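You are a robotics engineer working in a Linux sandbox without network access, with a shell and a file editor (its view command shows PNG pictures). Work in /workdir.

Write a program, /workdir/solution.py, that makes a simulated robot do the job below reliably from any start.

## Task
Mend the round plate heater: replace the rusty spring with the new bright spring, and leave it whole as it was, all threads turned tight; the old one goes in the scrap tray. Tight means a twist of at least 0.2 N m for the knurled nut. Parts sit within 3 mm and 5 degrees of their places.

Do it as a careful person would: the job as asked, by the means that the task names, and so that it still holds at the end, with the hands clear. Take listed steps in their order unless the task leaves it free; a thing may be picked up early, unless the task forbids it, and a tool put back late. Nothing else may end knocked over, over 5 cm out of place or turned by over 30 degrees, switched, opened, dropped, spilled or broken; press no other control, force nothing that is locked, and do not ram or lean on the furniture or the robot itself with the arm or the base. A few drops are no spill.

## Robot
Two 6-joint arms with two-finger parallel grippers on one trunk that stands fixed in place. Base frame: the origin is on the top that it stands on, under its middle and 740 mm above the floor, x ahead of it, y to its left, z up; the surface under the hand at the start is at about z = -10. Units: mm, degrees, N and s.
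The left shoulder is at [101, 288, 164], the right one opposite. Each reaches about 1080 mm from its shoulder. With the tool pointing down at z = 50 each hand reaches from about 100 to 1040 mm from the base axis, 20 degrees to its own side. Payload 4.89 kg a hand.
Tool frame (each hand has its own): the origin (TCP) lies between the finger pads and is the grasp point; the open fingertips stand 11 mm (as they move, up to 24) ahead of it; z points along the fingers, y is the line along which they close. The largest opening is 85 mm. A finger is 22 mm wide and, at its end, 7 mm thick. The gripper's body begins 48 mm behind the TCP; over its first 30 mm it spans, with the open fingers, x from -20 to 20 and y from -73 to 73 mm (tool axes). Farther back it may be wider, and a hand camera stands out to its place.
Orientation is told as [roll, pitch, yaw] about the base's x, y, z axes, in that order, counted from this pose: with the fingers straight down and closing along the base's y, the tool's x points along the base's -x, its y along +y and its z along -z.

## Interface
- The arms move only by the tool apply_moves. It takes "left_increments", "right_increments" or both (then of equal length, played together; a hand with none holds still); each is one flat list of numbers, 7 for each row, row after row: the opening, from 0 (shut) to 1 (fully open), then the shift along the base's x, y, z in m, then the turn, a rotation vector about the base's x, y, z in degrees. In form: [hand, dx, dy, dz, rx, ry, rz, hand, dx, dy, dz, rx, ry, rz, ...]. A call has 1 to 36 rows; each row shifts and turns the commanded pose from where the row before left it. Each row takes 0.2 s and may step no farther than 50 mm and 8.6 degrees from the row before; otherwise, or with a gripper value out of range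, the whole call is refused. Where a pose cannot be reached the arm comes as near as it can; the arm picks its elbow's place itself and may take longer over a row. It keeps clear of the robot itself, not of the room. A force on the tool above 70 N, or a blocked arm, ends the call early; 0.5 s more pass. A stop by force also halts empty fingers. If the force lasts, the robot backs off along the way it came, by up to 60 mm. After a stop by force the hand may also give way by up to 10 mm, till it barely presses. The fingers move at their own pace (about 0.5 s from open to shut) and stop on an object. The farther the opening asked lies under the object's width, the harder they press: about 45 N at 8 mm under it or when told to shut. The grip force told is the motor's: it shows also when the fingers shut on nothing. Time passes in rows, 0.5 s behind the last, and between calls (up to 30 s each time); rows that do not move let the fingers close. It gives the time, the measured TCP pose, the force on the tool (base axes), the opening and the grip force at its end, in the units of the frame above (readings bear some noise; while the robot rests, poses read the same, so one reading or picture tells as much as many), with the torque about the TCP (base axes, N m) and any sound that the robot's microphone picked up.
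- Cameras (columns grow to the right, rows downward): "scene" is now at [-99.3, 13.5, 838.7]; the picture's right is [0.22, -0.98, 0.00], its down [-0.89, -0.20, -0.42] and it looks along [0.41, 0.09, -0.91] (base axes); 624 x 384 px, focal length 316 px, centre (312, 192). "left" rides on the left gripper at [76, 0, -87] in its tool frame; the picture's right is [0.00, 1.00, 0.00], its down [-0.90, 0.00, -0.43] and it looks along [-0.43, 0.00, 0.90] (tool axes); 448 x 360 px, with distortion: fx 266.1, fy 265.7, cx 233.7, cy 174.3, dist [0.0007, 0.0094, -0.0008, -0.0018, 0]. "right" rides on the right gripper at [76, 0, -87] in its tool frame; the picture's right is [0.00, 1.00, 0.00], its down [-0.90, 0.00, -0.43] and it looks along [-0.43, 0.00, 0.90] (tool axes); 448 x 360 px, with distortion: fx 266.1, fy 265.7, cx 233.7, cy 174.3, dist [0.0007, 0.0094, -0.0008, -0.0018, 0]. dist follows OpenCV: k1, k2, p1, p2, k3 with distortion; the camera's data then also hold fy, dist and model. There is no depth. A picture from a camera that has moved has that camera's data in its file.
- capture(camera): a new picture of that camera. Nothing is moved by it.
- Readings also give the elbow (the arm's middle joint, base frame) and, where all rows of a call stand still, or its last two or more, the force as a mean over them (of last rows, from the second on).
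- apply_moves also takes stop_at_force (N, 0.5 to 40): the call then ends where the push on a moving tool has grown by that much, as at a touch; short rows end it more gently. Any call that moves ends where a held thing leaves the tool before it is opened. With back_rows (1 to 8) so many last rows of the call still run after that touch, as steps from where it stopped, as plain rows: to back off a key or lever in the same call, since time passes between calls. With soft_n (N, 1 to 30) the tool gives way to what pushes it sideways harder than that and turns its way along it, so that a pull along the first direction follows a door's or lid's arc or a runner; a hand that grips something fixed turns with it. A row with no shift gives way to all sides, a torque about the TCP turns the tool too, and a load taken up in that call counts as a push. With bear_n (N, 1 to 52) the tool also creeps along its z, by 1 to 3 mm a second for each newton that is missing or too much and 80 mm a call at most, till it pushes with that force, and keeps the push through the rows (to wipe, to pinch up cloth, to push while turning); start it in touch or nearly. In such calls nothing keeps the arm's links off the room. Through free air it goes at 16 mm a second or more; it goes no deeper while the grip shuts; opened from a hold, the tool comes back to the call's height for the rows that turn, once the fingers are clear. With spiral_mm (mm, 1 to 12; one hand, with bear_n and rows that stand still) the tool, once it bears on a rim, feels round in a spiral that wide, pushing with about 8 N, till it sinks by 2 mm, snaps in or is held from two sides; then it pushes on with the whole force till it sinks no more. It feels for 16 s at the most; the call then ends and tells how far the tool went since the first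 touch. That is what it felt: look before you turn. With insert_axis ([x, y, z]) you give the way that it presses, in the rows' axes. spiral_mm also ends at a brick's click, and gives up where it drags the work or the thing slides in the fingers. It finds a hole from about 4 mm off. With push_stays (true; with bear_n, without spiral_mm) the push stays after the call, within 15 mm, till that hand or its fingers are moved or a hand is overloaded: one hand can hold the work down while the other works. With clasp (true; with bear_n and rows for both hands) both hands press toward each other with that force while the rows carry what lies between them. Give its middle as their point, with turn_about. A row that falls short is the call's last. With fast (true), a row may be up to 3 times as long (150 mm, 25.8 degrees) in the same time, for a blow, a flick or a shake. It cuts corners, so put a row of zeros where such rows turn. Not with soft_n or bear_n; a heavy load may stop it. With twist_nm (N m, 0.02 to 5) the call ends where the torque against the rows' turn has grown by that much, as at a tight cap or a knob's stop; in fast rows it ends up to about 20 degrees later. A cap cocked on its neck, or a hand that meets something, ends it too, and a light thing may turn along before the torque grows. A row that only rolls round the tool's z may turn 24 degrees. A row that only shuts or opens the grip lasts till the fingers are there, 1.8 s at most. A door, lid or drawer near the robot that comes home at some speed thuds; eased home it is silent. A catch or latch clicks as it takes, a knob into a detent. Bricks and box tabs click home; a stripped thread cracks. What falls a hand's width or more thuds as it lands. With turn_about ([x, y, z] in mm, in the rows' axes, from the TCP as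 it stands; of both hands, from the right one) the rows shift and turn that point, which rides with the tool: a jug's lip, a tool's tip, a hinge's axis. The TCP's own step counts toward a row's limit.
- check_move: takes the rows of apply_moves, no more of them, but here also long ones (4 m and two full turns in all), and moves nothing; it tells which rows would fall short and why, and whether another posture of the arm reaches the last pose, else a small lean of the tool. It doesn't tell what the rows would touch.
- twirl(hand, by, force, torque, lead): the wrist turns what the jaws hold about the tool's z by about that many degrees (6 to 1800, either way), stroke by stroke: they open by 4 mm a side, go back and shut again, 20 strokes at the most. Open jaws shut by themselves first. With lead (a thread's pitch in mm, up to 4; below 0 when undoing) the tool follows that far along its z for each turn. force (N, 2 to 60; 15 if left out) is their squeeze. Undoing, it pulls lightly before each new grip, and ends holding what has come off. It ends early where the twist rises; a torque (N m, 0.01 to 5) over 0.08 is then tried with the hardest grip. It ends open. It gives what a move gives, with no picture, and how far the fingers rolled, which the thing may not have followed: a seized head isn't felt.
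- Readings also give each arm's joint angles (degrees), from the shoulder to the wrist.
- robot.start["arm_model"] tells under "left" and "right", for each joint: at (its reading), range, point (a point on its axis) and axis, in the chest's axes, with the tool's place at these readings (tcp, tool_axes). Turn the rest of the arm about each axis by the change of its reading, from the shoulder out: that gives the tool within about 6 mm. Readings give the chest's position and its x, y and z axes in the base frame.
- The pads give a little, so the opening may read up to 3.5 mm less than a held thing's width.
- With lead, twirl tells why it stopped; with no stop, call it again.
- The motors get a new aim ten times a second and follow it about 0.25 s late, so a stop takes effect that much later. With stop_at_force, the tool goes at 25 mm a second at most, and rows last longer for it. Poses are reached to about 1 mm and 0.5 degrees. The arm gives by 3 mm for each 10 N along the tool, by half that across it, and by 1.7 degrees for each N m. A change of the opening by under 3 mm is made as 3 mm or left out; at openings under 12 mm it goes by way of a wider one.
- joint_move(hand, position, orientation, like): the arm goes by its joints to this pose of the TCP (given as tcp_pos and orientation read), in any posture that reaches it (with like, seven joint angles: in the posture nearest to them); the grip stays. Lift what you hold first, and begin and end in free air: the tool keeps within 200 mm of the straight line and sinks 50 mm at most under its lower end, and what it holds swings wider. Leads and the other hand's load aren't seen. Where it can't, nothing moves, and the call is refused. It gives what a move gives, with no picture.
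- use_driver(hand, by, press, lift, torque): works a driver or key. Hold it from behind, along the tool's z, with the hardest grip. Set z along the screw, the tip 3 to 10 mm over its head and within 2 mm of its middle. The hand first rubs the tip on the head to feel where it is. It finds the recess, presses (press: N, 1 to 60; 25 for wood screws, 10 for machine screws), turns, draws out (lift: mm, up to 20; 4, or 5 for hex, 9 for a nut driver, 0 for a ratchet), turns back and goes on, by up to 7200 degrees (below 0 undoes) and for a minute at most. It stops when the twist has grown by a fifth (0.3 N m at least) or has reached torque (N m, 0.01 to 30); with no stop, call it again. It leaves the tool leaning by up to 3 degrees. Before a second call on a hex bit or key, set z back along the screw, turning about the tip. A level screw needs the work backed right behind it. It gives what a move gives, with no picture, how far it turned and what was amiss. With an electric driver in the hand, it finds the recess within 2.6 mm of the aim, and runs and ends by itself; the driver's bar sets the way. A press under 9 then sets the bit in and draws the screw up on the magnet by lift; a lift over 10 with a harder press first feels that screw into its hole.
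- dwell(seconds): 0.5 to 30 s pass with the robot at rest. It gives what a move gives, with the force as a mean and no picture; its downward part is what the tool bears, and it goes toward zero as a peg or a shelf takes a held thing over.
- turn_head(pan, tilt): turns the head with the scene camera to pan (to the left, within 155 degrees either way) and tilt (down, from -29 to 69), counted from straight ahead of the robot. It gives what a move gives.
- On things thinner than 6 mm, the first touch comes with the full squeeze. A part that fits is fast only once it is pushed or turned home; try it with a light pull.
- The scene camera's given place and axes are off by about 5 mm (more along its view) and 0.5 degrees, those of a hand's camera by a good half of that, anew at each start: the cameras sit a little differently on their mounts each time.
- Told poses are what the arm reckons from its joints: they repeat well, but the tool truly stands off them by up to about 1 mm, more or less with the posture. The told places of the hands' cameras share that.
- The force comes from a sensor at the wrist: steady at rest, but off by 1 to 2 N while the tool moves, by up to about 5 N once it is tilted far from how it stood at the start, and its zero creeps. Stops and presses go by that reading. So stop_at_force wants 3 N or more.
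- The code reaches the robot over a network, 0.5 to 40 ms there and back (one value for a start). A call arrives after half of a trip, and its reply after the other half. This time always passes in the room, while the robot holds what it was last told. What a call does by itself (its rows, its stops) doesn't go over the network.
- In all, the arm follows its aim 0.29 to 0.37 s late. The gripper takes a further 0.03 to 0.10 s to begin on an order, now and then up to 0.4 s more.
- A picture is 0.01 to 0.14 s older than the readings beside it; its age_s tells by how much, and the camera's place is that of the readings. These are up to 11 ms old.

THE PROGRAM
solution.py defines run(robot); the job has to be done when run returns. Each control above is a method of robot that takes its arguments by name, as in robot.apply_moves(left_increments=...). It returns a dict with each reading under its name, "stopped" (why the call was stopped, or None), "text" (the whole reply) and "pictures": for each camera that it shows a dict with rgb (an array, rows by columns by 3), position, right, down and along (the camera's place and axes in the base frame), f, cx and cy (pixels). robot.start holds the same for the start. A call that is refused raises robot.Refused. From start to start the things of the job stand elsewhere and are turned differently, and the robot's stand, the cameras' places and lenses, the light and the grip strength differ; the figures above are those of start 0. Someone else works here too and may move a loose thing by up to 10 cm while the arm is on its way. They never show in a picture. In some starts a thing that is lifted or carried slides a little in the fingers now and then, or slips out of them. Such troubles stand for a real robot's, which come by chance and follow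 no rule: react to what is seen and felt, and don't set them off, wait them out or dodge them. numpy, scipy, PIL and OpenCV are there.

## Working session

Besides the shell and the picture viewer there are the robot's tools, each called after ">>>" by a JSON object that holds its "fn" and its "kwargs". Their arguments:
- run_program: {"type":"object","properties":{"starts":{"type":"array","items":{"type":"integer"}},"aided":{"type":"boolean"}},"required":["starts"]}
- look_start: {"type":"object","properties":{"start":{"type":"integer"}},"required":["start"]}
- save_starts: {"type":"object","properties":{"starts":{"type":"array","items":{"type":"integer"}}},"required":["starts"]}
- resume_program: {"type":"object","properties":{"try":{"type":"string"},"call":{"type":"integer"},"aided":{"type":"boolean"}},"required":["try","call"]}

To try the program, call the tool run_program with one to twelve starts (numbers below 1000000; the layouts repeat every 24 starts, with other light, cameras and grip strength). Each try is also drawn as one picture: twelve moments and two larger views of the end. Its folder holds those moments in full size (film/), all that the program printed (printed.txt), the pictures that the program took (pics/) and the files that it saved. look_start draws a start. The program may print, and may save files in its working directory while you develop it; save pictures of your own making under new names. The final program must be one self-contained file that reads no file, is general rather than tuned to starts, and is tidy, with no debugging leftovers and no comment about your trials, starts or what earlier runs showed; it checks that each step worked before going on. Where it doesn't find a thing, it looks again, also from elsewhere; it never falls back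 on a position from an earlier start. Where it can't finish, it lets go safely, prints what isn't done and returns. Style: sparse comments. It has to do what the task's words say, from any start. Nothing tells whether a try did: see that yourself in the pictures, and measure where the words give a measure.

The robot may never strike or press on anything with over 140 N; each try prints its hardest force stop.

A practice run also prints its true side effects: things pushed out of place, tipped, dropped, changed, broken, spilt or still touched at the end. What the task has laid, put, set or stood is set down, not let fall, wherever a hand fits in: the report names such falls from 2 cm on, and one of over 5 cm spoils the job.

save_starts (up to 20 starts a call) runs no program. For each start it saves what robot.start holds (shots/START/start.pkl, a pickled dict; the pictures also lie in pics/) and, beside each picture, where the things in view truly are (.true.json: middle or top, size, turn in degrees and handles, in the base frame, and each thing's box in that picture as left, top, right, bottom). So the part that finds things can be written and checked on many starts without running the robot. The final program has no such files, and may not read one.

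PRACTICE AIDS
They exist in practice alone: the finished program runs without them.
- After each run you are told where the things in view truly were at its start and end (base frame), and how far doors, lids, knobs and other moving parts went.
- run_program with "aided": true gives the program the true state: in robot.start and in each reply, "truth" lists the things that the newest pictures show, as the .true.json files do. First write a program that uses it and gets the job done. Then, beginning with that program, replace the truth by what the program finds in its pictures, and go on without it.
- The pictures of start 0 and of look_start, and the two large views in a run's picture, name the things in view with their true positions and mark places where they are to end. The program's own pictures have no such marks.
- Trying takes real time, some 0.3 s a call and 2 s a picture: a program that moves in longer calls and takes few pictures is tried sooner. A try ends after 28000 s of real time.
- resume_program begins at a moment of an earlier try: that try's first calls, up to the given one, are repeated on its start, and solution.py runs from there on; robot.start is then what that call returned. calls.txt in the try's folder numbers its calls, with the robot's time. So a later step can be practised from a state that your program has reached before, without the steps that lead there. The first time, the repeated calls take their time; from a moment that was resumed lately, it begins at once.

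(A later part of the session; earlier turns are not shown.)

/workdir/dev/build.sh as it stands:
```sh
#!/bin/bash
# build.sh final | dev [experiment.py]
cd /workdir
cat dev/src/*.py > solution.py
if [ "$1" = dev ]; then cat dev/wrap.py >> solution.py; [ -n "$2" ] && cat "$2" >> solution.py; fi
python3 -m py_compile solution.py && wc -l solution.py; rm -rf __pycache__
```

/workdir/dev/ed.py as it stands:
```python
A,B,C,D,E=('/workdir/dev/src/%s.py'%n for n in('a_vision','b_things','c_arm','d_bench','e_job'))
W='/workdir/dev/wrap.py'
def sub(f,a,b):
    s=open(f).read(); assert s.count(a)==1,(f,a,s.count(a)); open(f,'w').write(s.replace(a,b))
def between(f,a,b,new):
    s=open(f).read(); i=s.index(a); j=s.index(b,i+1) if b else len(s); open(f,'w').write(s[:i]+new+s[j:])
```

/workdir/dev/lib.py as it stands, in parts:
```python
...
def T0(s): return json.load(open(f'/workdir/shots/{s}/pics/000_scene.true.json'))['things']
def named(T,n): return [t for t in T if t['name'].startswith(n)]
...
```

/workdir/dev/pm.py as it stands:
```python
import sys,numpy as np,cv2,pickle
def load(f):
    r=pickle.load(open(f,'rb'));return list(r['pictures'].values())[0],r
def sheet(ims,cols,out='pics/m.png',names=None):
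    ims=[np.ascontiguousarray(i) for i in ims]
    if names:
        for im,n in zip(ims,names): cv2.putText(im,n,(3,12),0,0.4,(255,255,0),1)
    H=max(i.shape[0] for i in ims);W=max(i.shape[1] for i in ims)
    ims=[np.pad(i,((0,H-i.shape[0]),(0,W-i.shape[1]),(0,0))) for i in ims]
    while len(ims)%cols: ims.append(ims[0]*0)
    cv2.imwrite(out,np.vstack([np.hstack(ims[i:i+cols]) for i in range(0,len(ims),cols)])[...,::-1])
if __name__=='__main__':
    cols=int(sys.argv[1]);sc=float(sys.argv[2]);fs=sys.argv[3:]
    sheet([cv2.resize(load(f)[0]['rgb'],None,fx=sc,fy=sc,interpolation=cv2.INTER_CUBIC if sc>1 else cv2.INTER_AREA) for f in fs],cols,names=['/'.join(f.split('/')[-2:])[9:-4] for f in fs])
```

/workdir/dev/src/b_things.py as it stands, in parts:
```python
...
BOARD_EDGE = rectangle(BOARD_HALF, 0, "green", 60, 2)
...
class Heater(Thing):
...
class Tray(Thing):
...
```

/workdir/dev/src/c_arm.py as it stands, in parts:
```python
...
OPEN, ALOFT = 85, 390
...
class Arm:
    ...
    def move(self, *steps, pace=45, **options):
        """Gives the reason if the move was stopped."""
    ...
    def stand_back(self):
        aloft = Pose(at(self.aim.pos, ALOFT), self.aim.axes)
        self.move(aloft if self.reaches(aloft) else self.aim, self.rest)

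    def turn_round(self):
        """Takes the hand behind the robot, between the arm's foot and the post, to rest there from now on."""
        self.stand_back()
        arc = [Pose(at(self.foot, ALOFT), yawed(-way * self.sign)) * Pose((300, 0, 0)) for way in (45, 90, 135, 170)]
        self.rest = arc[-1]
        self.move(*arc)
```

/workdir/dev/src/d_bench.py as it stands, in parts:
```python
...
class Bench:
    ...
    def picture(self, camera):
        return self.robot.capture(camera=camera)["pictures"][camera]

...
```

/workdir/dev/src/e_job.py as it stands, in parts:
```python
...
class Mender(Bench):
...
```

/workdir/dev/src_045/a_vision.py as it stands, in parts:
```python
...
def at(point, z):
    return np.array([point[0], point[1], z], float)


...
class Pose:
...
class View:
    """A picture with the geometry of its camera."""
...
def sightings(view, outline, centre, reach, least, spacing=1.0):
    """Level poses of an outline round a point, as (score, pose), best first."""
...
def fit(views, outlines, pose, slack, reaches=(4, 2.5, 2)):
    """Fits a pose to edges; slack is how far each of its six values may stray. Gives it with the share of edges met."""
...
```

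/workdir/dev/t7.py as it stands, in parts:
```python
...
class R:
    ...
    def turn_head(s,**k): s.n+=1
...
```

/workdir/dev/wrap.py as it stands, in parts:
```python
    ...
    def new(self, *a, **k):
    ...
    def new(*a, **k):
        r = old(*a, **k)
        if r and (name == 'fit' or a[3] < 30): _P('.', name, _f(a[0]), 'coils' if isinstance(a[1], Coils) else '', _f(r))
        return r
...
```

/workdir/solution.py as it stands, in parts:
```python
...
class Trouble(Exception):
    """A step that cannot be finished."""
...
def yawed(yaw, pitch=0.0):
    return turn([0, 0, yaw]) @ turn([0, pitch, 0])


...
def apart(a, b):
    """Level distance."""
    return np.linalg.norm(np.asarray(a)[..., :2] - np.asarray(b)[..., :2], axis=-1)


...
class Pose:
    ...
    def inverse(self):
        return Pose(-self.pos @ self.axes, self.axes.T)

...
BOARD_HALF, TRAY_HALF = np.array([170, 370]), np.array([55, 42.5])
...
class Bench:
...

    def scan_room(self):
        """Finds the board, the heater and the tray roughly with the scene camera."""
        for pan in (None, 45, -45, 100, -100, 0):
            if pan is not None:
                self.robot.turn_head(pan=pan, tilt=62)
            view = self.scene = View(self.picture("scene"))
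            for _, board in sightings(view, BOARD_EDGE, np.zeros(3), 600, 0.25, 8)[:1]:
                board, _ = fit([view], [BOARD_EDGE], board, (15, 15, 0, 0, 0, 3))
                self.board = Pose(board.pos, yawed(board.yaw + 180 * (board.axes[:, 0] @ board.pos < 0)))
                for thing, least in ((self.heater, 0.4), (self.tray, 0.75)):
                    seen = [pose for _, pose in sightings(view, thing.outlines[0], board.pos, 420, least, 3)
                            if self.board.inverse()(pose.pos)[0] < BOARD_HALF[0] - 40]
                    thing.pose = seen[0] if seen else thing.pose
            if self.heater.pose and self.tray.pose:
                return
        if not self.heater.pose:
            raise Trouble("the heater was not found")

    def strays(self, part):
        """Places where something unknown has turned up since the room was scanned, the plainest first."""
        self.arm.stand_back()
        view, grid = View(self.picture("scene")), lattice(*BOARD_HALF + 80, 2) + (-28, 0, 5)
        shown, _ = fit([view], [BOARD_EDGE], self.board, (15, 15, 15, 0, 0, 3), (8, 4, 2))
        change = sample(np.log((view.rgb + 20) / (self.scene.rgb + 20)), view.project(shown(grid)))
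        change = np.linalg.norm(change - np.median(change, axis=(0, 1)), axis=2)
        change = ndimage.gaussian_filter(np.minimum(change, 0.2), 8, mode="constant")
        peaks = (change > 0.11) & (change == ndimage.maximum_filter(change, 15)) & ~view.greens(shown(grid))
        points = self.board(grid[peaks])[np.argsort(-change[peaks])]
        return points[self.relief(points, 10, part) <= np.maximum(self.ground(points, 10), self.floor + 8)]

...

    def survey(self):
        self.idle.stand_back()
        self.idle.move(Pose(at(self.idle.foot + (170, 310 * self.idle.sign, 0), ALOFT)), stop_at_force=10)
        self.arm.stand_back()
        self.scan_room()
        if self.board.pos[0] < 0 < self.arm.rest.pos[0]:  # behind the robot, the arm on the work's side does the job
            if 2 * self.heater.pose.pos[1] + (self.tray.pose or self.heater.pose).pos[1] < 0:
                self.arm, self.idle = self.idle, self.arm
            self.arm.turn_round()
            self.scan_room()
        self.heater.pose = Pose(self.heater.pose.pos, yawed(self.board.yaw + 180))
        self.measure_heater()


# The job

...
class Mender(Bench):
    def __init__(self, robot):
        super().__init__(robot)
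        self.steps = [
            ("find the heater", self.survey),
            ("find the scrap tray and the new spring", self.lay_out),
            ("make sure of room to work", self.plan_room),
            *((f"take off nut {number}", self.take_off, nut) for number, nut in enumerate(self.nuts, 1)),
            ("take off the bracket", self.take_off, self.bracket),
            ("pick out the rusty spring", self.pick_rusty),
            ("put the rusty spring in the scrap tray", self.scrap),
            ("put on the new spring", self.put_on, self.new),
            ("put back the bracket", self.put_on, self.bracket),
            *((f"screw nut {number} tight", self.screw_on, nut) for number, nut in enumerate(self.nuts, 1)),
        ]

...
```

>>> {"fn": "run_program", "kwargs": {"starts": [8064,8091,8059], "aided": true}}

```text
start 8064: the program ran to its end; ended at 874 s after 577 calls; force stops 0; side effects: none; picture: runs/054_start8064/film.png
truly, at the start (base frame, mm): round plate heater middle [-297.0, 20.0, 47.0], turned 87.0 degrees; spring bracket middle [-279.0, 19.0, 87.0], turned 87.0 degrees; knurled nut middle [-240.0, 17.0, 82.0], turned 87.0 degrees; knurled nut middle [-316.0, 66.0, 82.0], turned 87.0 degrees; knurled nut middle [-321.0, -24.0, 82.0], turned 87.0 degrees; scrap tray top [-111.0, 175.0, 12.0], turned 4.0 degrees; hole punch lever middle [561.0, 789.0, 84.0], turned to -0.0 degrees (shut 0.0, open 16.0); hole punch middle [563.0, 799.0, 45.0], turned -14.0 degrees; stapler arm middle [381.0, 891.0, 67.0], turned to -0.0 degrees (shut 0.0, open 9.0); stapler middle [379.0, 891.0, 42.0], turned 4.0 degrees; printer power key middle [748.0, 791.0, 86.0], slid to -0.0 (shut 0.0, open 2.0); printer print key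 middle [751.0, 831.0, 100.0], slid to -0.0 (shut 0.0, open 2.0)
truly, at the end (base frame, mm): round plate heater middle [-298.0, 21.0, 47.0], turned 87.0 degrees; bright spring middle [-242.0, 17.0, 52.0], turned 147.0 degrees; bright spring middle [-317.0, 67.0, 52.0], turned 87.0 degrees; spring bracket middle [-280.0, 18.0, 87.0], turned 86.0 degrees; knurled nut middle [-242.0, 17.0, 82.0], turned -114.0 degrees; knurled nut middle [-317.0, 67.0, 82.0], turned -91.0 degrees; knurled nut middle [-322.0, -23.0, 82.0], turned -77.0 degrees; rusty spring middle [-111.0, 173.0, 28.0], turned 88.0 degrees; scrap tray top [-111.0, 174.0, 12.0], turned 4.0 degrees; scrap tray middle [-111.0, 174.0, 20.0], turned 4.0 degrees
truly, parts that move: hole punch lever turns from 0 (shut) to 16 (open) degrees: -0 at the start, -0 to -0 on the way, -0 at the end; stapler arm turns from 0 (shut) to 9 (open) degrees: -0 at the start, -0 to -0 on the way, -0 at the end; printer power key slides from 0 (shut) to 2 (open) mm: -0 at the start, -0 to -0 on the way, -0 at the end; printer print key slides from 0 (shut) to 2 (open) mm: -0 at the start, -0 to -0 on the way, -0 at the end
real 1332 s, 577 calls, 64 pictures, 77 refusals

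start 8091: the program ran to its end; ended at 858 s after 586 calls; force stops 0; side effects: none; picture: runs/054_start8091/film.png
truly, at the start (base frame, mm): round plate heater middle [-272.0, 12.0, 45.0], turned 77.0 degrees; spring bracket middle [-255.0, 8.0, 85.0], turned 77.0 degrees; knurled nut middle [-303.0, -27.0, 80.0], turned 77.0 degrees; scrap tray top [-171.0, 156.0, 10.0], turned -169.0 degrees; hole punch lever middle [591.0, 734.0, 82.0], turned to -0.0 degrees (shut 0.0, open 16.0); stapler arm middle [412.0, 840.0, 65.0], turned to -0.0 degrees (shut 0.0, open 9.0); hole punch middle [593.0, 744.0, 43.0], turned -15.0 degrees; stapler middle [411.0, 840.0, 40.0], turned 3.0 degrees
truly, at the end (base frame, mm): round plate heater middle [-272.0, 11.0, 45.0], turned 77.0 degrees; bright spring middle [-217.0, -1.0, 50.0], turned -10.0 degrees; bright spring middle [-282.0, 60.0, 50.0], turned 77.0 degrees; spring bracket middle [-255.0, 8.0, 85.0], turned 77.0 degrees; knurled nut middle [-216.0, -1.0, 80.0], turned -59.0 degrees; knurled nut middle [-282.0, 60.0, 80.0], turned -123.0 degrees; knurled nut middle [-302.0, -28.0, 80.0], turned -127.0 degrees; rusty spring middle [-171.0, 156.0, 26.0], turned 77.0 degrees; scrap tray top [-171.0, 156.0, 10.0], turned -169.0 degrees; scrap tray middle [-171.0, 156.0, 18.0], turned -169.0 degrees
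truly, parts that move: hole punch lever turns from 0 (shut) to 16 (open) degrees: -0 at the start, -0 to -0 on the way, -0 at the end; stapler arm turns from 0 (shut) to 9 (open) degrees: -0 at the start, -0 to -0 on the way, -0 at the end
real 1253 s, 586 calls, 68 pictures, 79 refusals

start 8059: the program ran to its end; ended at 189 s after 156 calls; force stops 1, the hardest at 92 N; side effects: none; picture: runs/054_start8059/film.png
truly, at the start (base frame, mm): round plate heater middle [-197.0, -99.0, 48.0], turned 78.0 degrees; bright spring middle [-56.0, -179.0, 15.0], turned 27.0 degrees; spring bracket middle [-179.0, -103.0, 87.0], turned 78.0 degrees; knurled nut middle [-141.0, -111.0, 82.0], turned 78.0 degrees; knurled nut middle [-208.0, -51.0, 82.0], turned 78.0 degrees; knurled nut middle [-226.0, -139.0, 82.0], turned 78.0 degrees
truly, at the end (base frame, mm): round plate heater middle [-197.0, -99.0, 48.0], turned 78.0 degrees; bright spring middle [-56.0, -179.0, 15.0], turned 27.0 degrees; bright spring middle [-208.0, -51.0, 52.0], turned 78.0 degrees; bright spring middle [-227.0, -139.0, 52.0], turned 78.0 degrees; spring bracket middle [-179.0, -103.0, 87.0], turned 78.0 degrees; knurled nut middle [-141.0, -111.0, 82.0], turned 78.0 degrees; knurled nut middle [-208.0, -51.0, 82.0], turned 78.0 degrees; knurled nut middle [-227.0, -139.0, 82.0], turned 78.0 degrees; rusty spring middle [-141.0, -111.0, 52.0], turned 78.0 degrees; scrap tray top [-148.0, 104.0, 12.0], turned 92.0 degrees; scrap tray middle [-148.0, 104.0, 21.0], turned 92.0 degrees; green project board middle [-240.0, -90.0, 11.0], turned 92.0 degrees; leaflet middle [-520.0, -112.0, 132.0], turned 92.0 degrees
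truly, parts that move: hole punch lever turns from 0 (shut) to 16 (open) degrees: -0 at the start, -0 to -0 on the way, -0 at the end; stapler arm turns from 0 (shut) to 9 (open) degrees: -0 at the start, -0 to -0 on the way, -0 at the end
Stopped because the bracket's knob was not felt where it was seen. Not done: find the heater; find the scrap tray and the new spring; make sure of room to work; take off nut 1; take off nut 2; take off nut 3; take off the bracket; pick out the rusty spring; put the rusty spring in the scrap tray; put on the new spring; put back the bracket; screw nut 1 tight; screw nut 2 tight; screw nut 3 tight.
real 224 s, 156 calls, 15 pictures, 71 refusals
```

```bash
cd /workdir && head -60 runs/054_start8059/log.txt | cut -c1-230
```

```text
> survey
 m#2 t2 (519.7 -549.8 390.0|0.0) (400.0 -480.1 390.0|0.0) -> (400.0 -480.1 389.3|-0.0) F [1.1 -0.1 0.9] T0.02,0.16,0.00 w85.1 
 m#3 t15 (230.0 -730.1 390.0|0.0) stop=10 -> (230.4 -730.4 389.8|0.0) F [-0.3 0.5 0.3] T-0.06,-0.03,0.01 w85.1 
 m#5 t18 (385.2 -48.1 390.0|0.0) (400.0 479.9 390.0|0.0) -> (399.4 479.5 390.0|-0.0) F [0.4 0.1 -0.2] T-0.01,0.06,-0.02 w85.1 
 > scan_room
  . fit [v1]  [(-240.2 -89.6 0.0|1.7),0.54]
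  . fit [v2]  [(114.6 404.8 0.0|128.8),0.18]
 < scan_room  
 > measure_heater
  > find heater
   m#10 t29 (-192.2 -33.5 150.0|126.0 L25.7) 85 -> (-192.7 -32.9 149.8|126.0 L25.8) F [-1.0 1.2 2.6] T0.03,-0.11,0.04 w85.1 
   m#13 t31 (-201.8 -26.3 150.0|125.7 L26.9) 85 -> (-201.4 -26.1 149.8|125.7 L27.0) F [-0.5 0.9 3.0] T0.12,-0.06,0.02 w85.1 
   . sightings v4  [[0.33,(-189.3 -106.1 -3.0|0.0)]]
   . fit [v3,v4]  [(-189.8 -108.6 -9.0|-15.4),0.29]
   . fit [v4]  [(-189.8 -109.7 -9.0|-14.5),0.33]
  < find  (-189.8 -109.7 -9.0|-14.5) true [-197.0, -99.0, 48.0] 78.0/0
  > feel_height
   m#86 t36 (-195.5 -105.7 150.0|145.5 L40.0) 0 -> (-195.4 -105.7 150.2|145.4 L40.1) F [-1.2 -3.1 1.0] T0.42,-0.08,0.26 w0.0 
   > lower (-195.5 -105.7 124.5|145.5 L40.0)
    m#87 t38 (-195.5 -105.7 132.5|145.5 L40.0) pace=5 stop=4 -> (-195.4 -105.9 132.9|145.4 L40.1) F [-0.5 -2.9 1.9] T0.45,0.08,0.23 w0.0 
    m#88 t39 (-195.5 -105.7 96.5|145.5 L40.0) pace=2 stop=4 -> (-195.5 -105.8 131.2|145.4 L40.1) F [-1.0 -3.2 2.3] T0.40,-0.06,0.26 w0.0 row 4 TOUCH
   < lower 6.74 
  ! feel_height Trouble("the bracket's knob was not felt where it was seen")
 ! measure_heater Trouble("the bracket's knob was not felt where it was seen")
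! survey Trouble("the bracket's knob was not felt where it was seen")
m#89 t40 (-195.5 -105.7 150.0|145.5 L40.0) pace=25 -> (-195.3 -105.6 149.3|145.4 L40.1) F [-0.7 -3.2 1.5] T0.46,0.02,0.24 w0.0 
> survey
 m#91 t42 (230.0 -730.1 390.0|0.0) (400.0 -480.1 390.0|0.0) -> (399.7 -480.0 389.6|0.0) F [-0.5 -0.3 0.4] T0.05,-0.07,0.00 w85.1 
 m#92 t55 (230.0 -730.1 390.0|0.0) stop=10 -> (230.3 -730.4 389.4|0.0) F [0.4 0.1 0.2] T-0.01,0.06,0.01 w85.1 
 m#94 t56 (-195.5 -105.7 150.0|145.5 L40.0) (400.0 479.9 390.0|0.0) -> (-188.8 -98.8 152.2|147.7 L39.6) F [-1.6 -4.1 1.2] T0.51,-0.11,0.36 w0.0 
 > scan_room
  . fit [v5]  [(-194.0 115.3 0.0|91.7),0.38]
 < scan_room  
 m#97 t60 (230.0 -730.1 390.0|0.0) (400.0 -480.1 390.0|0.0) -> (399.9 -480.3 389.5|0.0) F [-0.3 -0.3 0.0] T0.06,-0.06,0.01 w85.1 
 m#98 t65 (-152.1 -208.0 390.0|135.0) (-235.4 -368.0 390.0|170.0) -> (-234.0 -368.6 389.7|170.1) F [0.3 0.1 -0.1] T-0.02,0.07,0.01 w85.1 
 > scan_room
  . fit [v6]  [(-194.0 115.6 0.0|91.8),0.38]
 < scan_room  
 > measure_heater
  > find heater
   m#101 t70 (-189.8 -109.7 150.0|41.8) 85 -> (-203.5 -145.4 177.5|58.1 L3.0) F [0.1 -0.6 0.3] T-0.01,0.00,0.01 w85.6 row 18 the force on the tool passed its limit at 92 N (the readings are from after the sto
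  ! find Trouble('the arm was stopped in row 18 (left hand): the force on the tool passed its limit at 92 N (the readings are from after the stop) (hand on the other arm); the commanded pose is now the measured one')
 ! measure_heater Trouble('the arm was stopped in row 18 (left hand): the force on the tool passed its limit at 92 N (the readings are from after the stop) (hand on the other arm); the commanded pose is now the measured one')
! survey Trouble('the arm was stopped in row 18 (left hand): the force on the tool passed its limit at 92 N (the readings are from after the stop) (hand on the other arm); the commanded pose is now the measured one')
m#102 t71 (-203.5 -145.4 177.5|58.1 L3.0) pace=25 -> (-203.8 -148.2 178.6|57.1 L1.7) F [1.3 -4.2 0.1] T0.05,0.05,0.13 w84.9 
> survey
 m#104 t72 (400.0 479.9 390.0|0.0) (400.0 479.9 390.0|0.0) -> (-183.4 -82.7 139.2|144.6 L41.5) F [-2.0 1.0 2.1] T0.21,-0.03,-0.02 w0.0 
 m#105 t85 (230.0 729.9 390.0|0.0) stop=10 -> (-352.3 167.5 138.2|144.9 L41.4) F [-0.9 -3.9 1.7] T0.54,0.00,0.32 w0.0 
 m#107 t90 (-203.5 -145.4 390.0|58.1 L3.0) (-235.4 -368.0 390.0|170.0) -> (-235.8 -369.7 391.3|169.1 L1.2) F [-0.4 0.0 -0.2] T0.01,-0.05,0.01 w85.1 
 > scan_room
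  . fit [v7]  [(-193.9 115.5 0.0|91.7),0.40]
 < scan_room  
 > measure_heater
  > find heater
   m#110 t96 (-189.8 -109.7 150.0|-8.3) 85 -> (-190.4 -109.8 150.2|-7.9) F [0.2 -0.3 0.1] T0.04,0.03,0.02 w85.1 
   m#113 t98 (-163.7 -102.6 150.0|-8.3) 85 -> (-164.6 -103.4 150.1|-8.3) F [0.2 0.2 0.8] T-0.04,0.02,0.02 w85.1 
   . sightings v9  [[0.36,(-185.5 -99.7 -3.0|0.0)]]
   . fit [v8,v9]  [(-183.1 -100.8 -9.0|-14.5),0.34]
   . fit [v9]  [(-183.9 -101.2 -9.0|-15.1),0.40]
  < find  (-183.9 -101.2 -9.0|-15.1) true [-197.0, -99.0, 48.0] 78.0/0
```

View /workdir/runs/054_start8059/film.png

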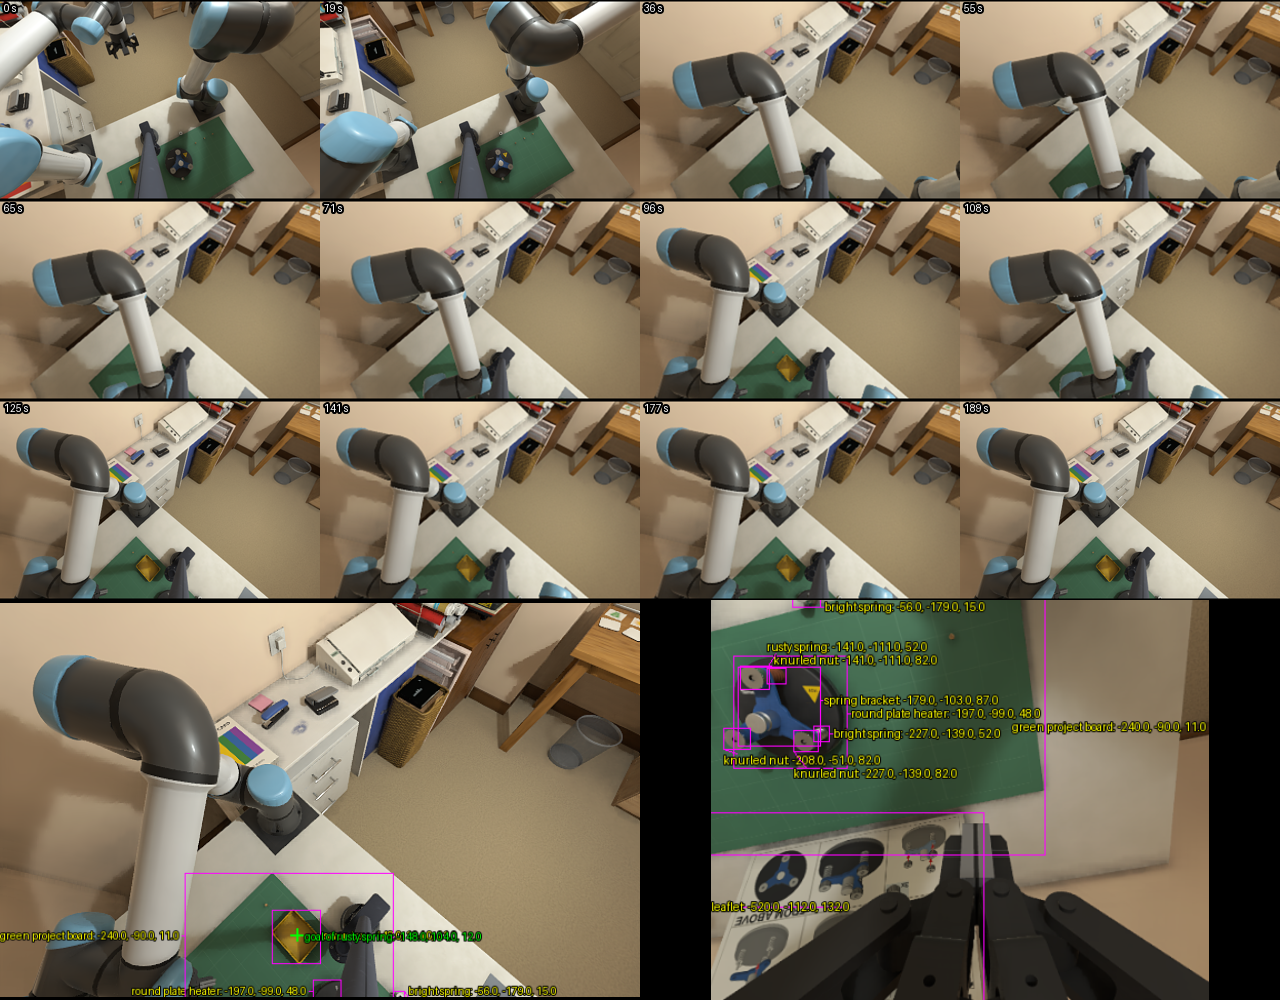

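```bash
cd /workdir && cat > dev/x5.py <<'EOF'


def _experiment(robot):
    m = _M[0] = Mender(robot)
    m.idle.stand_back()
    m.idle.move(Pose(at(m.idle.foot + (170, 310 * m.idle.sign, 0), ALOFT)))
    m.arm.stand_back()
    for pan in (None, 45, -45, 100, -100, 0, 150, -150):
        if pan is not None: robot.turn_head(pan=pan, tilt=62)
        m.picture('scene')
    m.arm.turn_round()
    for pan in (150, -150):
        robot.turn_head(pan=pan, tilt=68)
        m.picture('scene')
EOF
dev/build.sh dev dev/x5.py; cat > dev/t53.py <<'EOF'
from lib import *
import pickle
R=[];Y=[]
for s in sorted(map(int,os.listdir('shots'))):
    try: d=pickle.load(open(f'shots/{s}/start.pkl','rb'))
    except Exception: continue
    Y.append((d['left_tcp_pos'][1],d['right_tcp_pos'][1],d['left_tcp_pos'][1]-d['right_tcp_pos'][1]))
Y=np.array(Y); print(Y.min(0),Y.max(0)); print(Y[np.argsort(Y[:,0])[:4]])
EOF
python3 dev/t53.py; grep -h -A1 "> scan_room" runs/0[34]*/log.txt | grep fit | sed 's/.*,\(0\.[0-9]*\)\]/\1/' | sort | uniq -c | tr '\n' ' '
```

```text
1303 solution.py
[ -56.9 -638.4  348. ] [646.1  67.9 679.1]
[[ -56.9 -638.4  581.5]
 [ -48.1 -549.8  501.7]
 [ -47.  -632.5  585.5]
 [  30.7 -400.3  431. ]]
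      1   . fit [v1]  [(350.1 -29.1 0.0|165.7),1.00]       1 0.48       1 0.50       1 0.51       2 0.58       1 0.60       1 0.61       1 0.62       1 0.63       1 0.65       1 0.67       2 0.68       2 0.70       6 0.72       1 0.74       1 0.75       2 0.77       2 0.82       1 0.86       1 0.89       1 0.90       1 0.93       1 0.94       1 0.97       1 0.98 
```

>>> {"fn": "run_program", "kwargs": {"starts": [8059,5016], "aided": true}}

```text
start 8059: the program ran to its end; ended at 43 s after 27 calls; force stops 0; side effects: none; picture: runs/055_start8059/film.png
truly, at the start (base frame, mm): round plate heater middle [-197.0, -99.0, 48.0], turned 78.0 degrees; bright spring middle [-56.0, -179.0, 15.0], turned 27.0 degrees; spring bracket middle [-179.0, -103.0, 87.0], turned 78.0 degrees; knurled nut middle [-141.0, -111.0, 82.0], turned 78.0 degrees; knurled nut middle [-208.0, -51.0, 82.0], turned 78.0 degrees; knurled nut middle [-226.0, -139.0, 82.0], turned 78.0 degrees
truly, at the end (base frame, mm): round plate heater middle [-197.0, -99.0, 48.0], turned 78.0 degrees; bright spring middle [-56.0, -179.0, 15.0], turned 27.0 degrees; spring bracket middle [-179.0, -103.0, 87.0], turned 78.0 degrees; knurled nut middle [-141.0, -111.0, 82.0], turned 78.0 degrees; knurled nut middle [-208.0, -51.0, 82.0], turned 78.0 degrees; knurled nut middle [-226.0, -139.0, 82.0], turned 78.0 degrees; scrap tray top [-148.0, 104.0, 12.0], turned 92.0 degrees
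truly, parts that move: hole punch lever turns from 0 (shut) to 16 (open) degrees: -0 at the start, -0 to -0 on the way, -0 at the end; stapler arm turns from 0 (shut) to 9 (open) degrees: -0 at the start, -0 to -0 on the way, -0 at the end
real 31 s, 27 calls, 10 pictures, 0 refusals

start 5016: the program ran to its end; ended at 44 s after 27 calls; force stops 0; side effects: none; picture: runs/055_start5016/film.png
truly, at the start (base frame, mm): round plate heater middle [-297.0, 20.0, 48.0], turned 87.0 degrees; spring bracket middle [-279.0, 19.0, 87.0], turned 87.0 degrees; knurled nut middle [-321.0, -24.0, 82.0], turned 87.0 degrees; scrap tray top [-111.0, 175.0, 12.0], turned 4.0 degrees; hole punch lever middle [561.0, 789.0, 84.0], turned to -0.0 degrees (shut 0.0, open 16.0); hole punch middle [563.0, 799.0, 45.0], turned -14.0 degrees; printer power key middle [748.0, 791.0, 86.0], slid to -0.0 (shut 0.0, open 2.0); stapler middle [379.0, 891.0, 42.0], turned 4.0 degrees
truly, at the end (base frame, mm): round plate heater middle [-297.0, 20.0, 48.0], turned 87.0 degrees; bright spring middle [-135.0, 91.0, 24.0], turned 150.0 degrees; spring bracket middle [-279.0, 19.0, 87.0], turned 87.0 degrees; knurled nut middle [-240.0, 17.0, 82.0], turned 87.0 degrees; knurled nut middle [-316.0, 66.0, 82.0], turned 87.0 degrees; knurled nut middle [-321.0, -24.0, 82.0], turned 87.0 degrees; scrap tray top [-111.0, 175.0, 12.0], turned 4.0 degrees; scrap tray middle [-111.0, 175.0, 21.0], turned 4.0 degrees
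truly, parts that move: hole punch lever turns from 0 (shut) to 16 (open) degrees: -0 at the start, -0 to -0 on the way, -0 at the end; printer power key slides from 0 (shut) to 2 (open) mm: -0 at the start, -0 to -0 on the way, -0 at the end
real 30 s, 27 calls, 10 pictures, 0 refusals
```

```bash
cd /workdir && head -20 dev/lib.py; cat > dev/t54.py <<'EOF'
import pickle,glob,numpy as np
exec(''.join(open(f).read() for f in sorted(glob.glob('dev/src/*.py'))))
from PIL import Image
np.set_printoptions(precision=0,suppress=True)
m=Image.new('RGB',(1248,768))
for r,run in enumerate(('055_start8059','055_start5016')):
    for i,pan in enumerate((None, 45, -45, 100, -100, 0, 150, -150,150,-150),1):
        d=pickle.load(open(f'runs/{run}/v{i:03d}.pkl','rb')); view=View(d['pictures']['scene'])
        out=[]
        for sc,b in sightings(view, BOARD_EDGE, np.zeros(3), 600, 0.1, 8)[:1]:
            b,sh=fit([view],[BOARD_EDGE],b,(15,15,0,0,0,3)); out+=['%.2f %.2f'%(sc,sh),b.pos[:2],round(b.yaw)]
        for t in (Heater(),Tray()):
            out+=[t.name]+['%.2f %s'%(s,p.pos[:2]) for s,p in sightings(view,t.outlines[0],np.array([-250.,0,0]),420,.3,3)[:1]]
        print(pan,*out)
        if i>8: m.paste(Image.fromarray(np.uint8(d['pictures']['scene']['rgb'])),((i-9)*624,r*384))
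m.save('pics/m.png')
EOF
python3 dev/t54.py
```

```text
import sys,glob,pickle,json,os,time
sys.path.insert(0,'/workdir/dev')
from pm import load,sheet
for _f in sorted(glob.glob('/workdir/dev/src/*.py')): exec(compile(open(_f).read(),_f,'exec'))
np.set_printoptions(suppress=True,precision=2,linewidth=200)
def draw(v,outline,pose,sc=1,im=None,col=(255,0,255)):
    if im is None: im=cv2.resize(v.rgb.clip(0,255).astype(np.uint8),None,fx=sc,fy=sc,interpolation=cv2.INTER_CUBIC)
    if outline is not None:
        for p in (v.project(pose(outline.points))+.5)*sc-.5:
            if 0<=p[0]<im.shape[1]-1 and 0<=p[1]<im.shape[0]-1: im[int(round(p[1])),int(round(p[0]))]=col
    return im
def T0(s): return json.load(open(f'/workdir/shots/{s}/pics/000_scene.true.json'))['things']
def named(T,n): return [t for t in T if t['name'].startswith(n)]
cal9=pickle.load(open('/workdir/dev/cal9.pkl','rb'))
def V9(s,n,rows=200):
    x=cal9[s][0];p,r=load(glob.glob(f'/workdir/runs/009_start{s}/{n}_*')[0]);v=View(p,Pose(x[:3],turn(x[3:])),rows);v.r=r;return v
def H9(s): return Pose(cal9[s][1]-[0,0,82],cal9[s][2])
def rep(S,c):
    hit=[x for x in S if apart(x[1].pos,c)<15];miss=[x for x in S if apart(x[1].pos,c)>=15]
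    return ('%.2f e%.1f'%(hit[0][0],apart(hit[0][1].pos,c)) if hit else 'none')+'/%.2f'%(miss[0][0] if miss else 0)
None 0.55 0.54 [-240.  -90.] 2 heater 0.85 [-193.  -99.] scrap tray 0.46 [-142.  111.]
45 0.33 0.20 [118. 408.] 129 heater 0.35 [-175.  123.] scrap tray 0.93 [-148.  105.]
-45 0.44 0.50 [-239.  -89.] 2 heater 0.83 [-190.  -99.] scrap tray 0.36 [ -28. -108.]
100 0.38 0.45 [-243.  -88.] 2 heater 0.35 [-175.  120.] scrap tray 0.91 [-148.  105.]
-100 0.53 0.61 [-239.  -92.] 2 heater 0.81 [-190.  -99.] scrap tray 0.40 [-508. -192.]
0 0.37 0.33 [-240.  -89.] 2 heater 0.37 [-190.  -99.] scrap tray 0.93 [-145.  108.]
150 0.48 0.56 [-242.  -90.] 2 heater 0.46 [-196.  -99.] scrap tray 0.93 [-148.  102.]
-150 0.66 0.64 [-240.  -93.] 2 heater 0.83 [-190. -102.] scrap tray 0.43 [-505. -198.]
150 0.61 0.62 [-242.  -89.] 2 heater 0.82 [-193. -102.] scrap tray 0.95 [-145.  102.]
-150 0.80 0.82 [-240.  -89.] 2 heater 0.83 [-193. -102.] scrap tray 0.91 [-145.  105.]
None 0.55 0.48 [-265.  129.] 177 heater 0.39 [-94. 156.] scrap tray 0.98 [-109.  174.]
45 0.48 0.52 [-266.  138.] 178 heater 0.53 [-292.   21.] scrap tray 0.98 [-109.  177.]
-45 0.32 0.41 [-233.  -73.] 87 heater 0.43 [-292.   18.] scrap tray 0.40 [-106.  174.]
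100 0.59 0.68 [-268.  140.] 178 heater 0.79 [-295.   21.] scrap tray 0.96 [-112.  177.]
-100 0.43 0.46 [-269.  128.] 178 heater 0.77 [-295.   18.] scrap tray 0.37 [-64. -84.]
0 0.38 0.32 [-264.  136.] 178 heater 0.42 [-121.  156.] scrap tray 0.98 [-109.  174.]
150 0.80 0.66 [-268.  131.] 178 heater 0.82 [-295.   18.] scrap tray 0.98 [-112.  174.]
-150 0.57 0.58 [-269.  129.] 178 heater 0.82 [-295.   18.] scrap tray 0.44 [-562.  216.]
150 0.83 0.70 [-269.  131.] 178 heater 0.82 [-298.   18.] scrap tray 0.97 [-112.  174.]
-150 0.70 0.52 [-269.  139.] 178 heater 0.82 [-298.   18.] scrap tray 0.97 [-112.  174.]
```

View /workdir/pics/m.png

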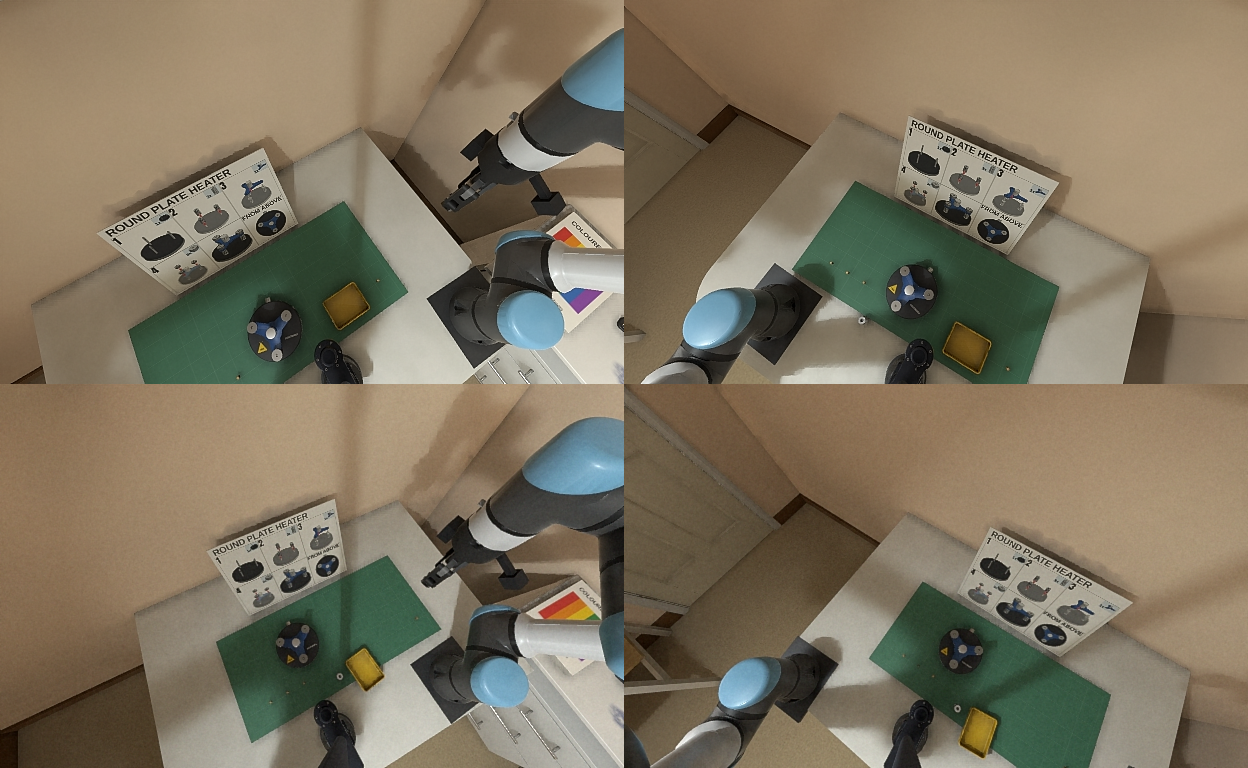

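```bash
cd /workdir/dev && python3 - <<'EOF'
from ed import *
s=open(D).read()
i=s.index("    def scan_room(self):"); j=s.index("    def strays(self")
s=s[:i]+'''    def scan_room(self):
        """Finds the board, the heater and the tray roughly with the scene camera; the plainest sightings count."""
        board_score, scores = 0.25, {self.heater: 0.4, self.tray: 0.75}
        for head in (None, (45, 62), (-45, 62), (150, 68), (-150, 68), (0, 62)):
            if head:
                self.robot.turn_head(pan=head[0], tilt=head[1])
            view = View(self.picture("scene"))
            for board_score, board in sightings(view, BOARD_EDGE, np.zeros(3), 600, board_score, 8)[:1]:
                board, _ = fit([view], [BOARD_EDGE], board, (15, 15, 0, 0, 0, 3))
                self.board = Pose(board.pos, yawed(board.yaw + 180 * (board.axes[:, 0] @ board.pos < 0)))
            for thing in scores if self.board else ():
                for score, pose in sightings(view, thing.outlines[0], self.board.pos, 420, scores[thing], 3)[::-1]:
                    if self.board.inverse()(pose.pos)[0] < BOARD_HALF[0] - 40:
                        scores[thing], thing.pose = score, pose
            if self.heater.pose and self.tray.pose and view.camera.axes[:, 2] @ self.board.pos > 0:
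                return
        if not self.heater.pose:
            raise Trouble("the heater was not found")

'''+s[j:]
i=s.index("    def survey(self):")
s=s[:i]+'''    def survey(self):
        """Clears the view and finds the work. Behind the robot, the arm on the work's side has to do the job."""
        for arm in (self.idle, self.arm):
            arm.stand_back()
            if apart(arm.pose.pos, arm.rest.pos) > 30:
                raise Trouble(f"the {arm.side} arm cannot stand back")
        self.idle.move(Pose(at(self.idle.foot + (170, 310 * self.idle.sign, 0), ALOFT)), stop_at_force=10)
        self.scan_room()
        if self.board.pos[0] < 0:
            if 2 * self.heater.pose.pos[1] + (self.tray.pose or self.heater.pose).pos[1] < 0:
                self.arm, self.idle = self.idle, self.arm
            self.arm.turn_round()
        self.scene = View(self.picture("scene"))
        self.heater.pose = Pose(self.heater.pose.pos, yawed(self.board.yaw + 180))
'''+s[len(s.rstrip('\n'))+1:]
open(D,'w').write(s)
sub(E, """            ("find the heater", self.survey),
""", """            ("find the heater", self.survey),
            ("measure it", self.measure_heater),
""")
EOF
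cd /workdir; dev/build.sh dev; grep -n -B4 -A3 "^# The job" solution.py; cat > dev/t55.py <<'EOF'
from lib import *
Z=[]
for s in sorted(map(int,os.listdir('shots'))):
    try: T=T0(s); Z.append(named(T,'knurl')[0]['centre'][2]-74)
    except Exception as e: continue
print(np.unique(Z,return_counts=True))
EOF
python3 dev/t55.py
```

```text
1293 solution.py
887-        self.scene = View(self.picture("scene"))
888-        self.heater.pose = Pose(self.heater.pose.pos, yawed(self.board.yaw + 180))
889-
890-
891:# The job
892-
893-TRIES = 5
894-PLAY = 8  # between an open finger and the part
(array([-1.,  0.,  1.,  2.,  3.,  4.,  5.,  6.,  7.,  8.,  9.]), array([11, 20, 26, 20, 17, 16, 23, 20, 19, 21,  5]))
```

>>> {"fn": "run_program", "kwargs": {"starts": [8059,19], "aided": true}}

```text
start 8059: the program ran to its end; ended at 819 s after 655 calls; force stops 0; side effects: none; picture: runs/056_start8059/film.png
truly, at the start (base frame, mm): round plate heater middle [-197.0, -99.0, 48.0], turned 78.0 degrees; bright spring middle [-56.0, -179.0, 15.0], turned 27.0 degrees; spring bracket middle [-179.0, -103.0, 87.0], turned 78.0 degrees; knurled nut middle [-141.0, -111.0, 82.0], turned 78.0 degrees; knurled nut middle [-208.0, -51.0, 82.0], turned 78.0 degrees; knurled nut middle [-226.0, -139.0, 82.0], turned 78.0 degrees
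truly, at the end (base frame, mm): round plate heater middle [-196.0, -102.0, 48.0], turned 78.0 degrees; bright spring middle [-141.0, -113.0, 52.0], turned 26.0 degrees; bright spring middle [-226.0, -141.0, 52.0], turned 78.0 degrees; spring bracket middle [-179.0, -105.0, 87.0], turned 79.0 degrees; knurled nut middle [-140.0, -113.0, 82.0], turned -62.0 degrees; knurled nut middle [-208.0, -53.0, 82.0], turned -98.0 degrees; knurled nut middle [-226.0, -141.0, 82.0], turned -126.0 degrees; rusty spring middle [-146.0, 85.0, 21.0], turned 176.0 degrees; scrap tray top [-148.0, 104.0, 12.0], turned 92.0 degrees
truly, parts that move: hole punch lever turns from 0 (shut) to 16 (open) degrees: -0 at the start, -0 to -0 on the way, -0 at the end; stapler arm turns from 0 (shut) to 9 (open) degrees: -0 at the start, -0 to -0 on the way, -0 at the end
real 1185 s, 655 calls, 55 pictures, 219 refusals

start 19: the program ran to its end; ended at 812 s after 657 calls; force stops 0; side effects: none; picture: runs/056_start19/film.png
truly, at the start (base frame, mm): round plate heater middle [-197.0, -99.0, 48.0], turned 78.0 degrees; bright spring middle [-56.0, -179.0, 15.0], turned 27.0 degrees; spring bracket middle [-179.0, -103.0, 87.0], turned 78.0 degrees; knurled nut middle [-141.0, -111.0, 82.0], turned 78.0 degrees; knurled nut middle [-208.0, -51.0, 82.0], turned 78.0 degrees; knurled nut middle [-226.0, -139.0, 82.0], turned 78.0 degrees
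truly, at the end (base frame, mm): round plate heater middle [-196.0, -100.0, 48.0], turned 78.0 degrees; bright spring middle [-140.0, -112.0, 52.0], turned 26.0 degrees; bright spring middle [-226.0, -140.0, 52.0], turned 78.0 degrees; spring bracket middle [-179.0, -103.0, 87.0], turned 78.0 degrees; knurled nut middle [-140.0, -112.0, 82.0], turned -122.0 degrees; knurled nut middle [-207.0, -52.0, 82.0], turned -105.0 degrees; knurled nut middle [-226.0, -140.0, 82.0], turned -127.0 degrees; rusty spring middle [-146.0, 87.0, 21.0], turned 176.0 degrees; scrap tray top [-148.0, 104.0, 12.0], turned 92.0 degrees
truly, parts that move: hole punch lever turns from 0 (shut) to 16 (open) degrees: -0 at the start, -0 to -0 on the way, -0 at the end; stapler arm turns from 0 (shut) to 9 (open) degrees: -0 at the start, -0 to -0 on the way, -0 at the end
real 1212 s, 657 calls, 53 pictures, 219 refusals
```

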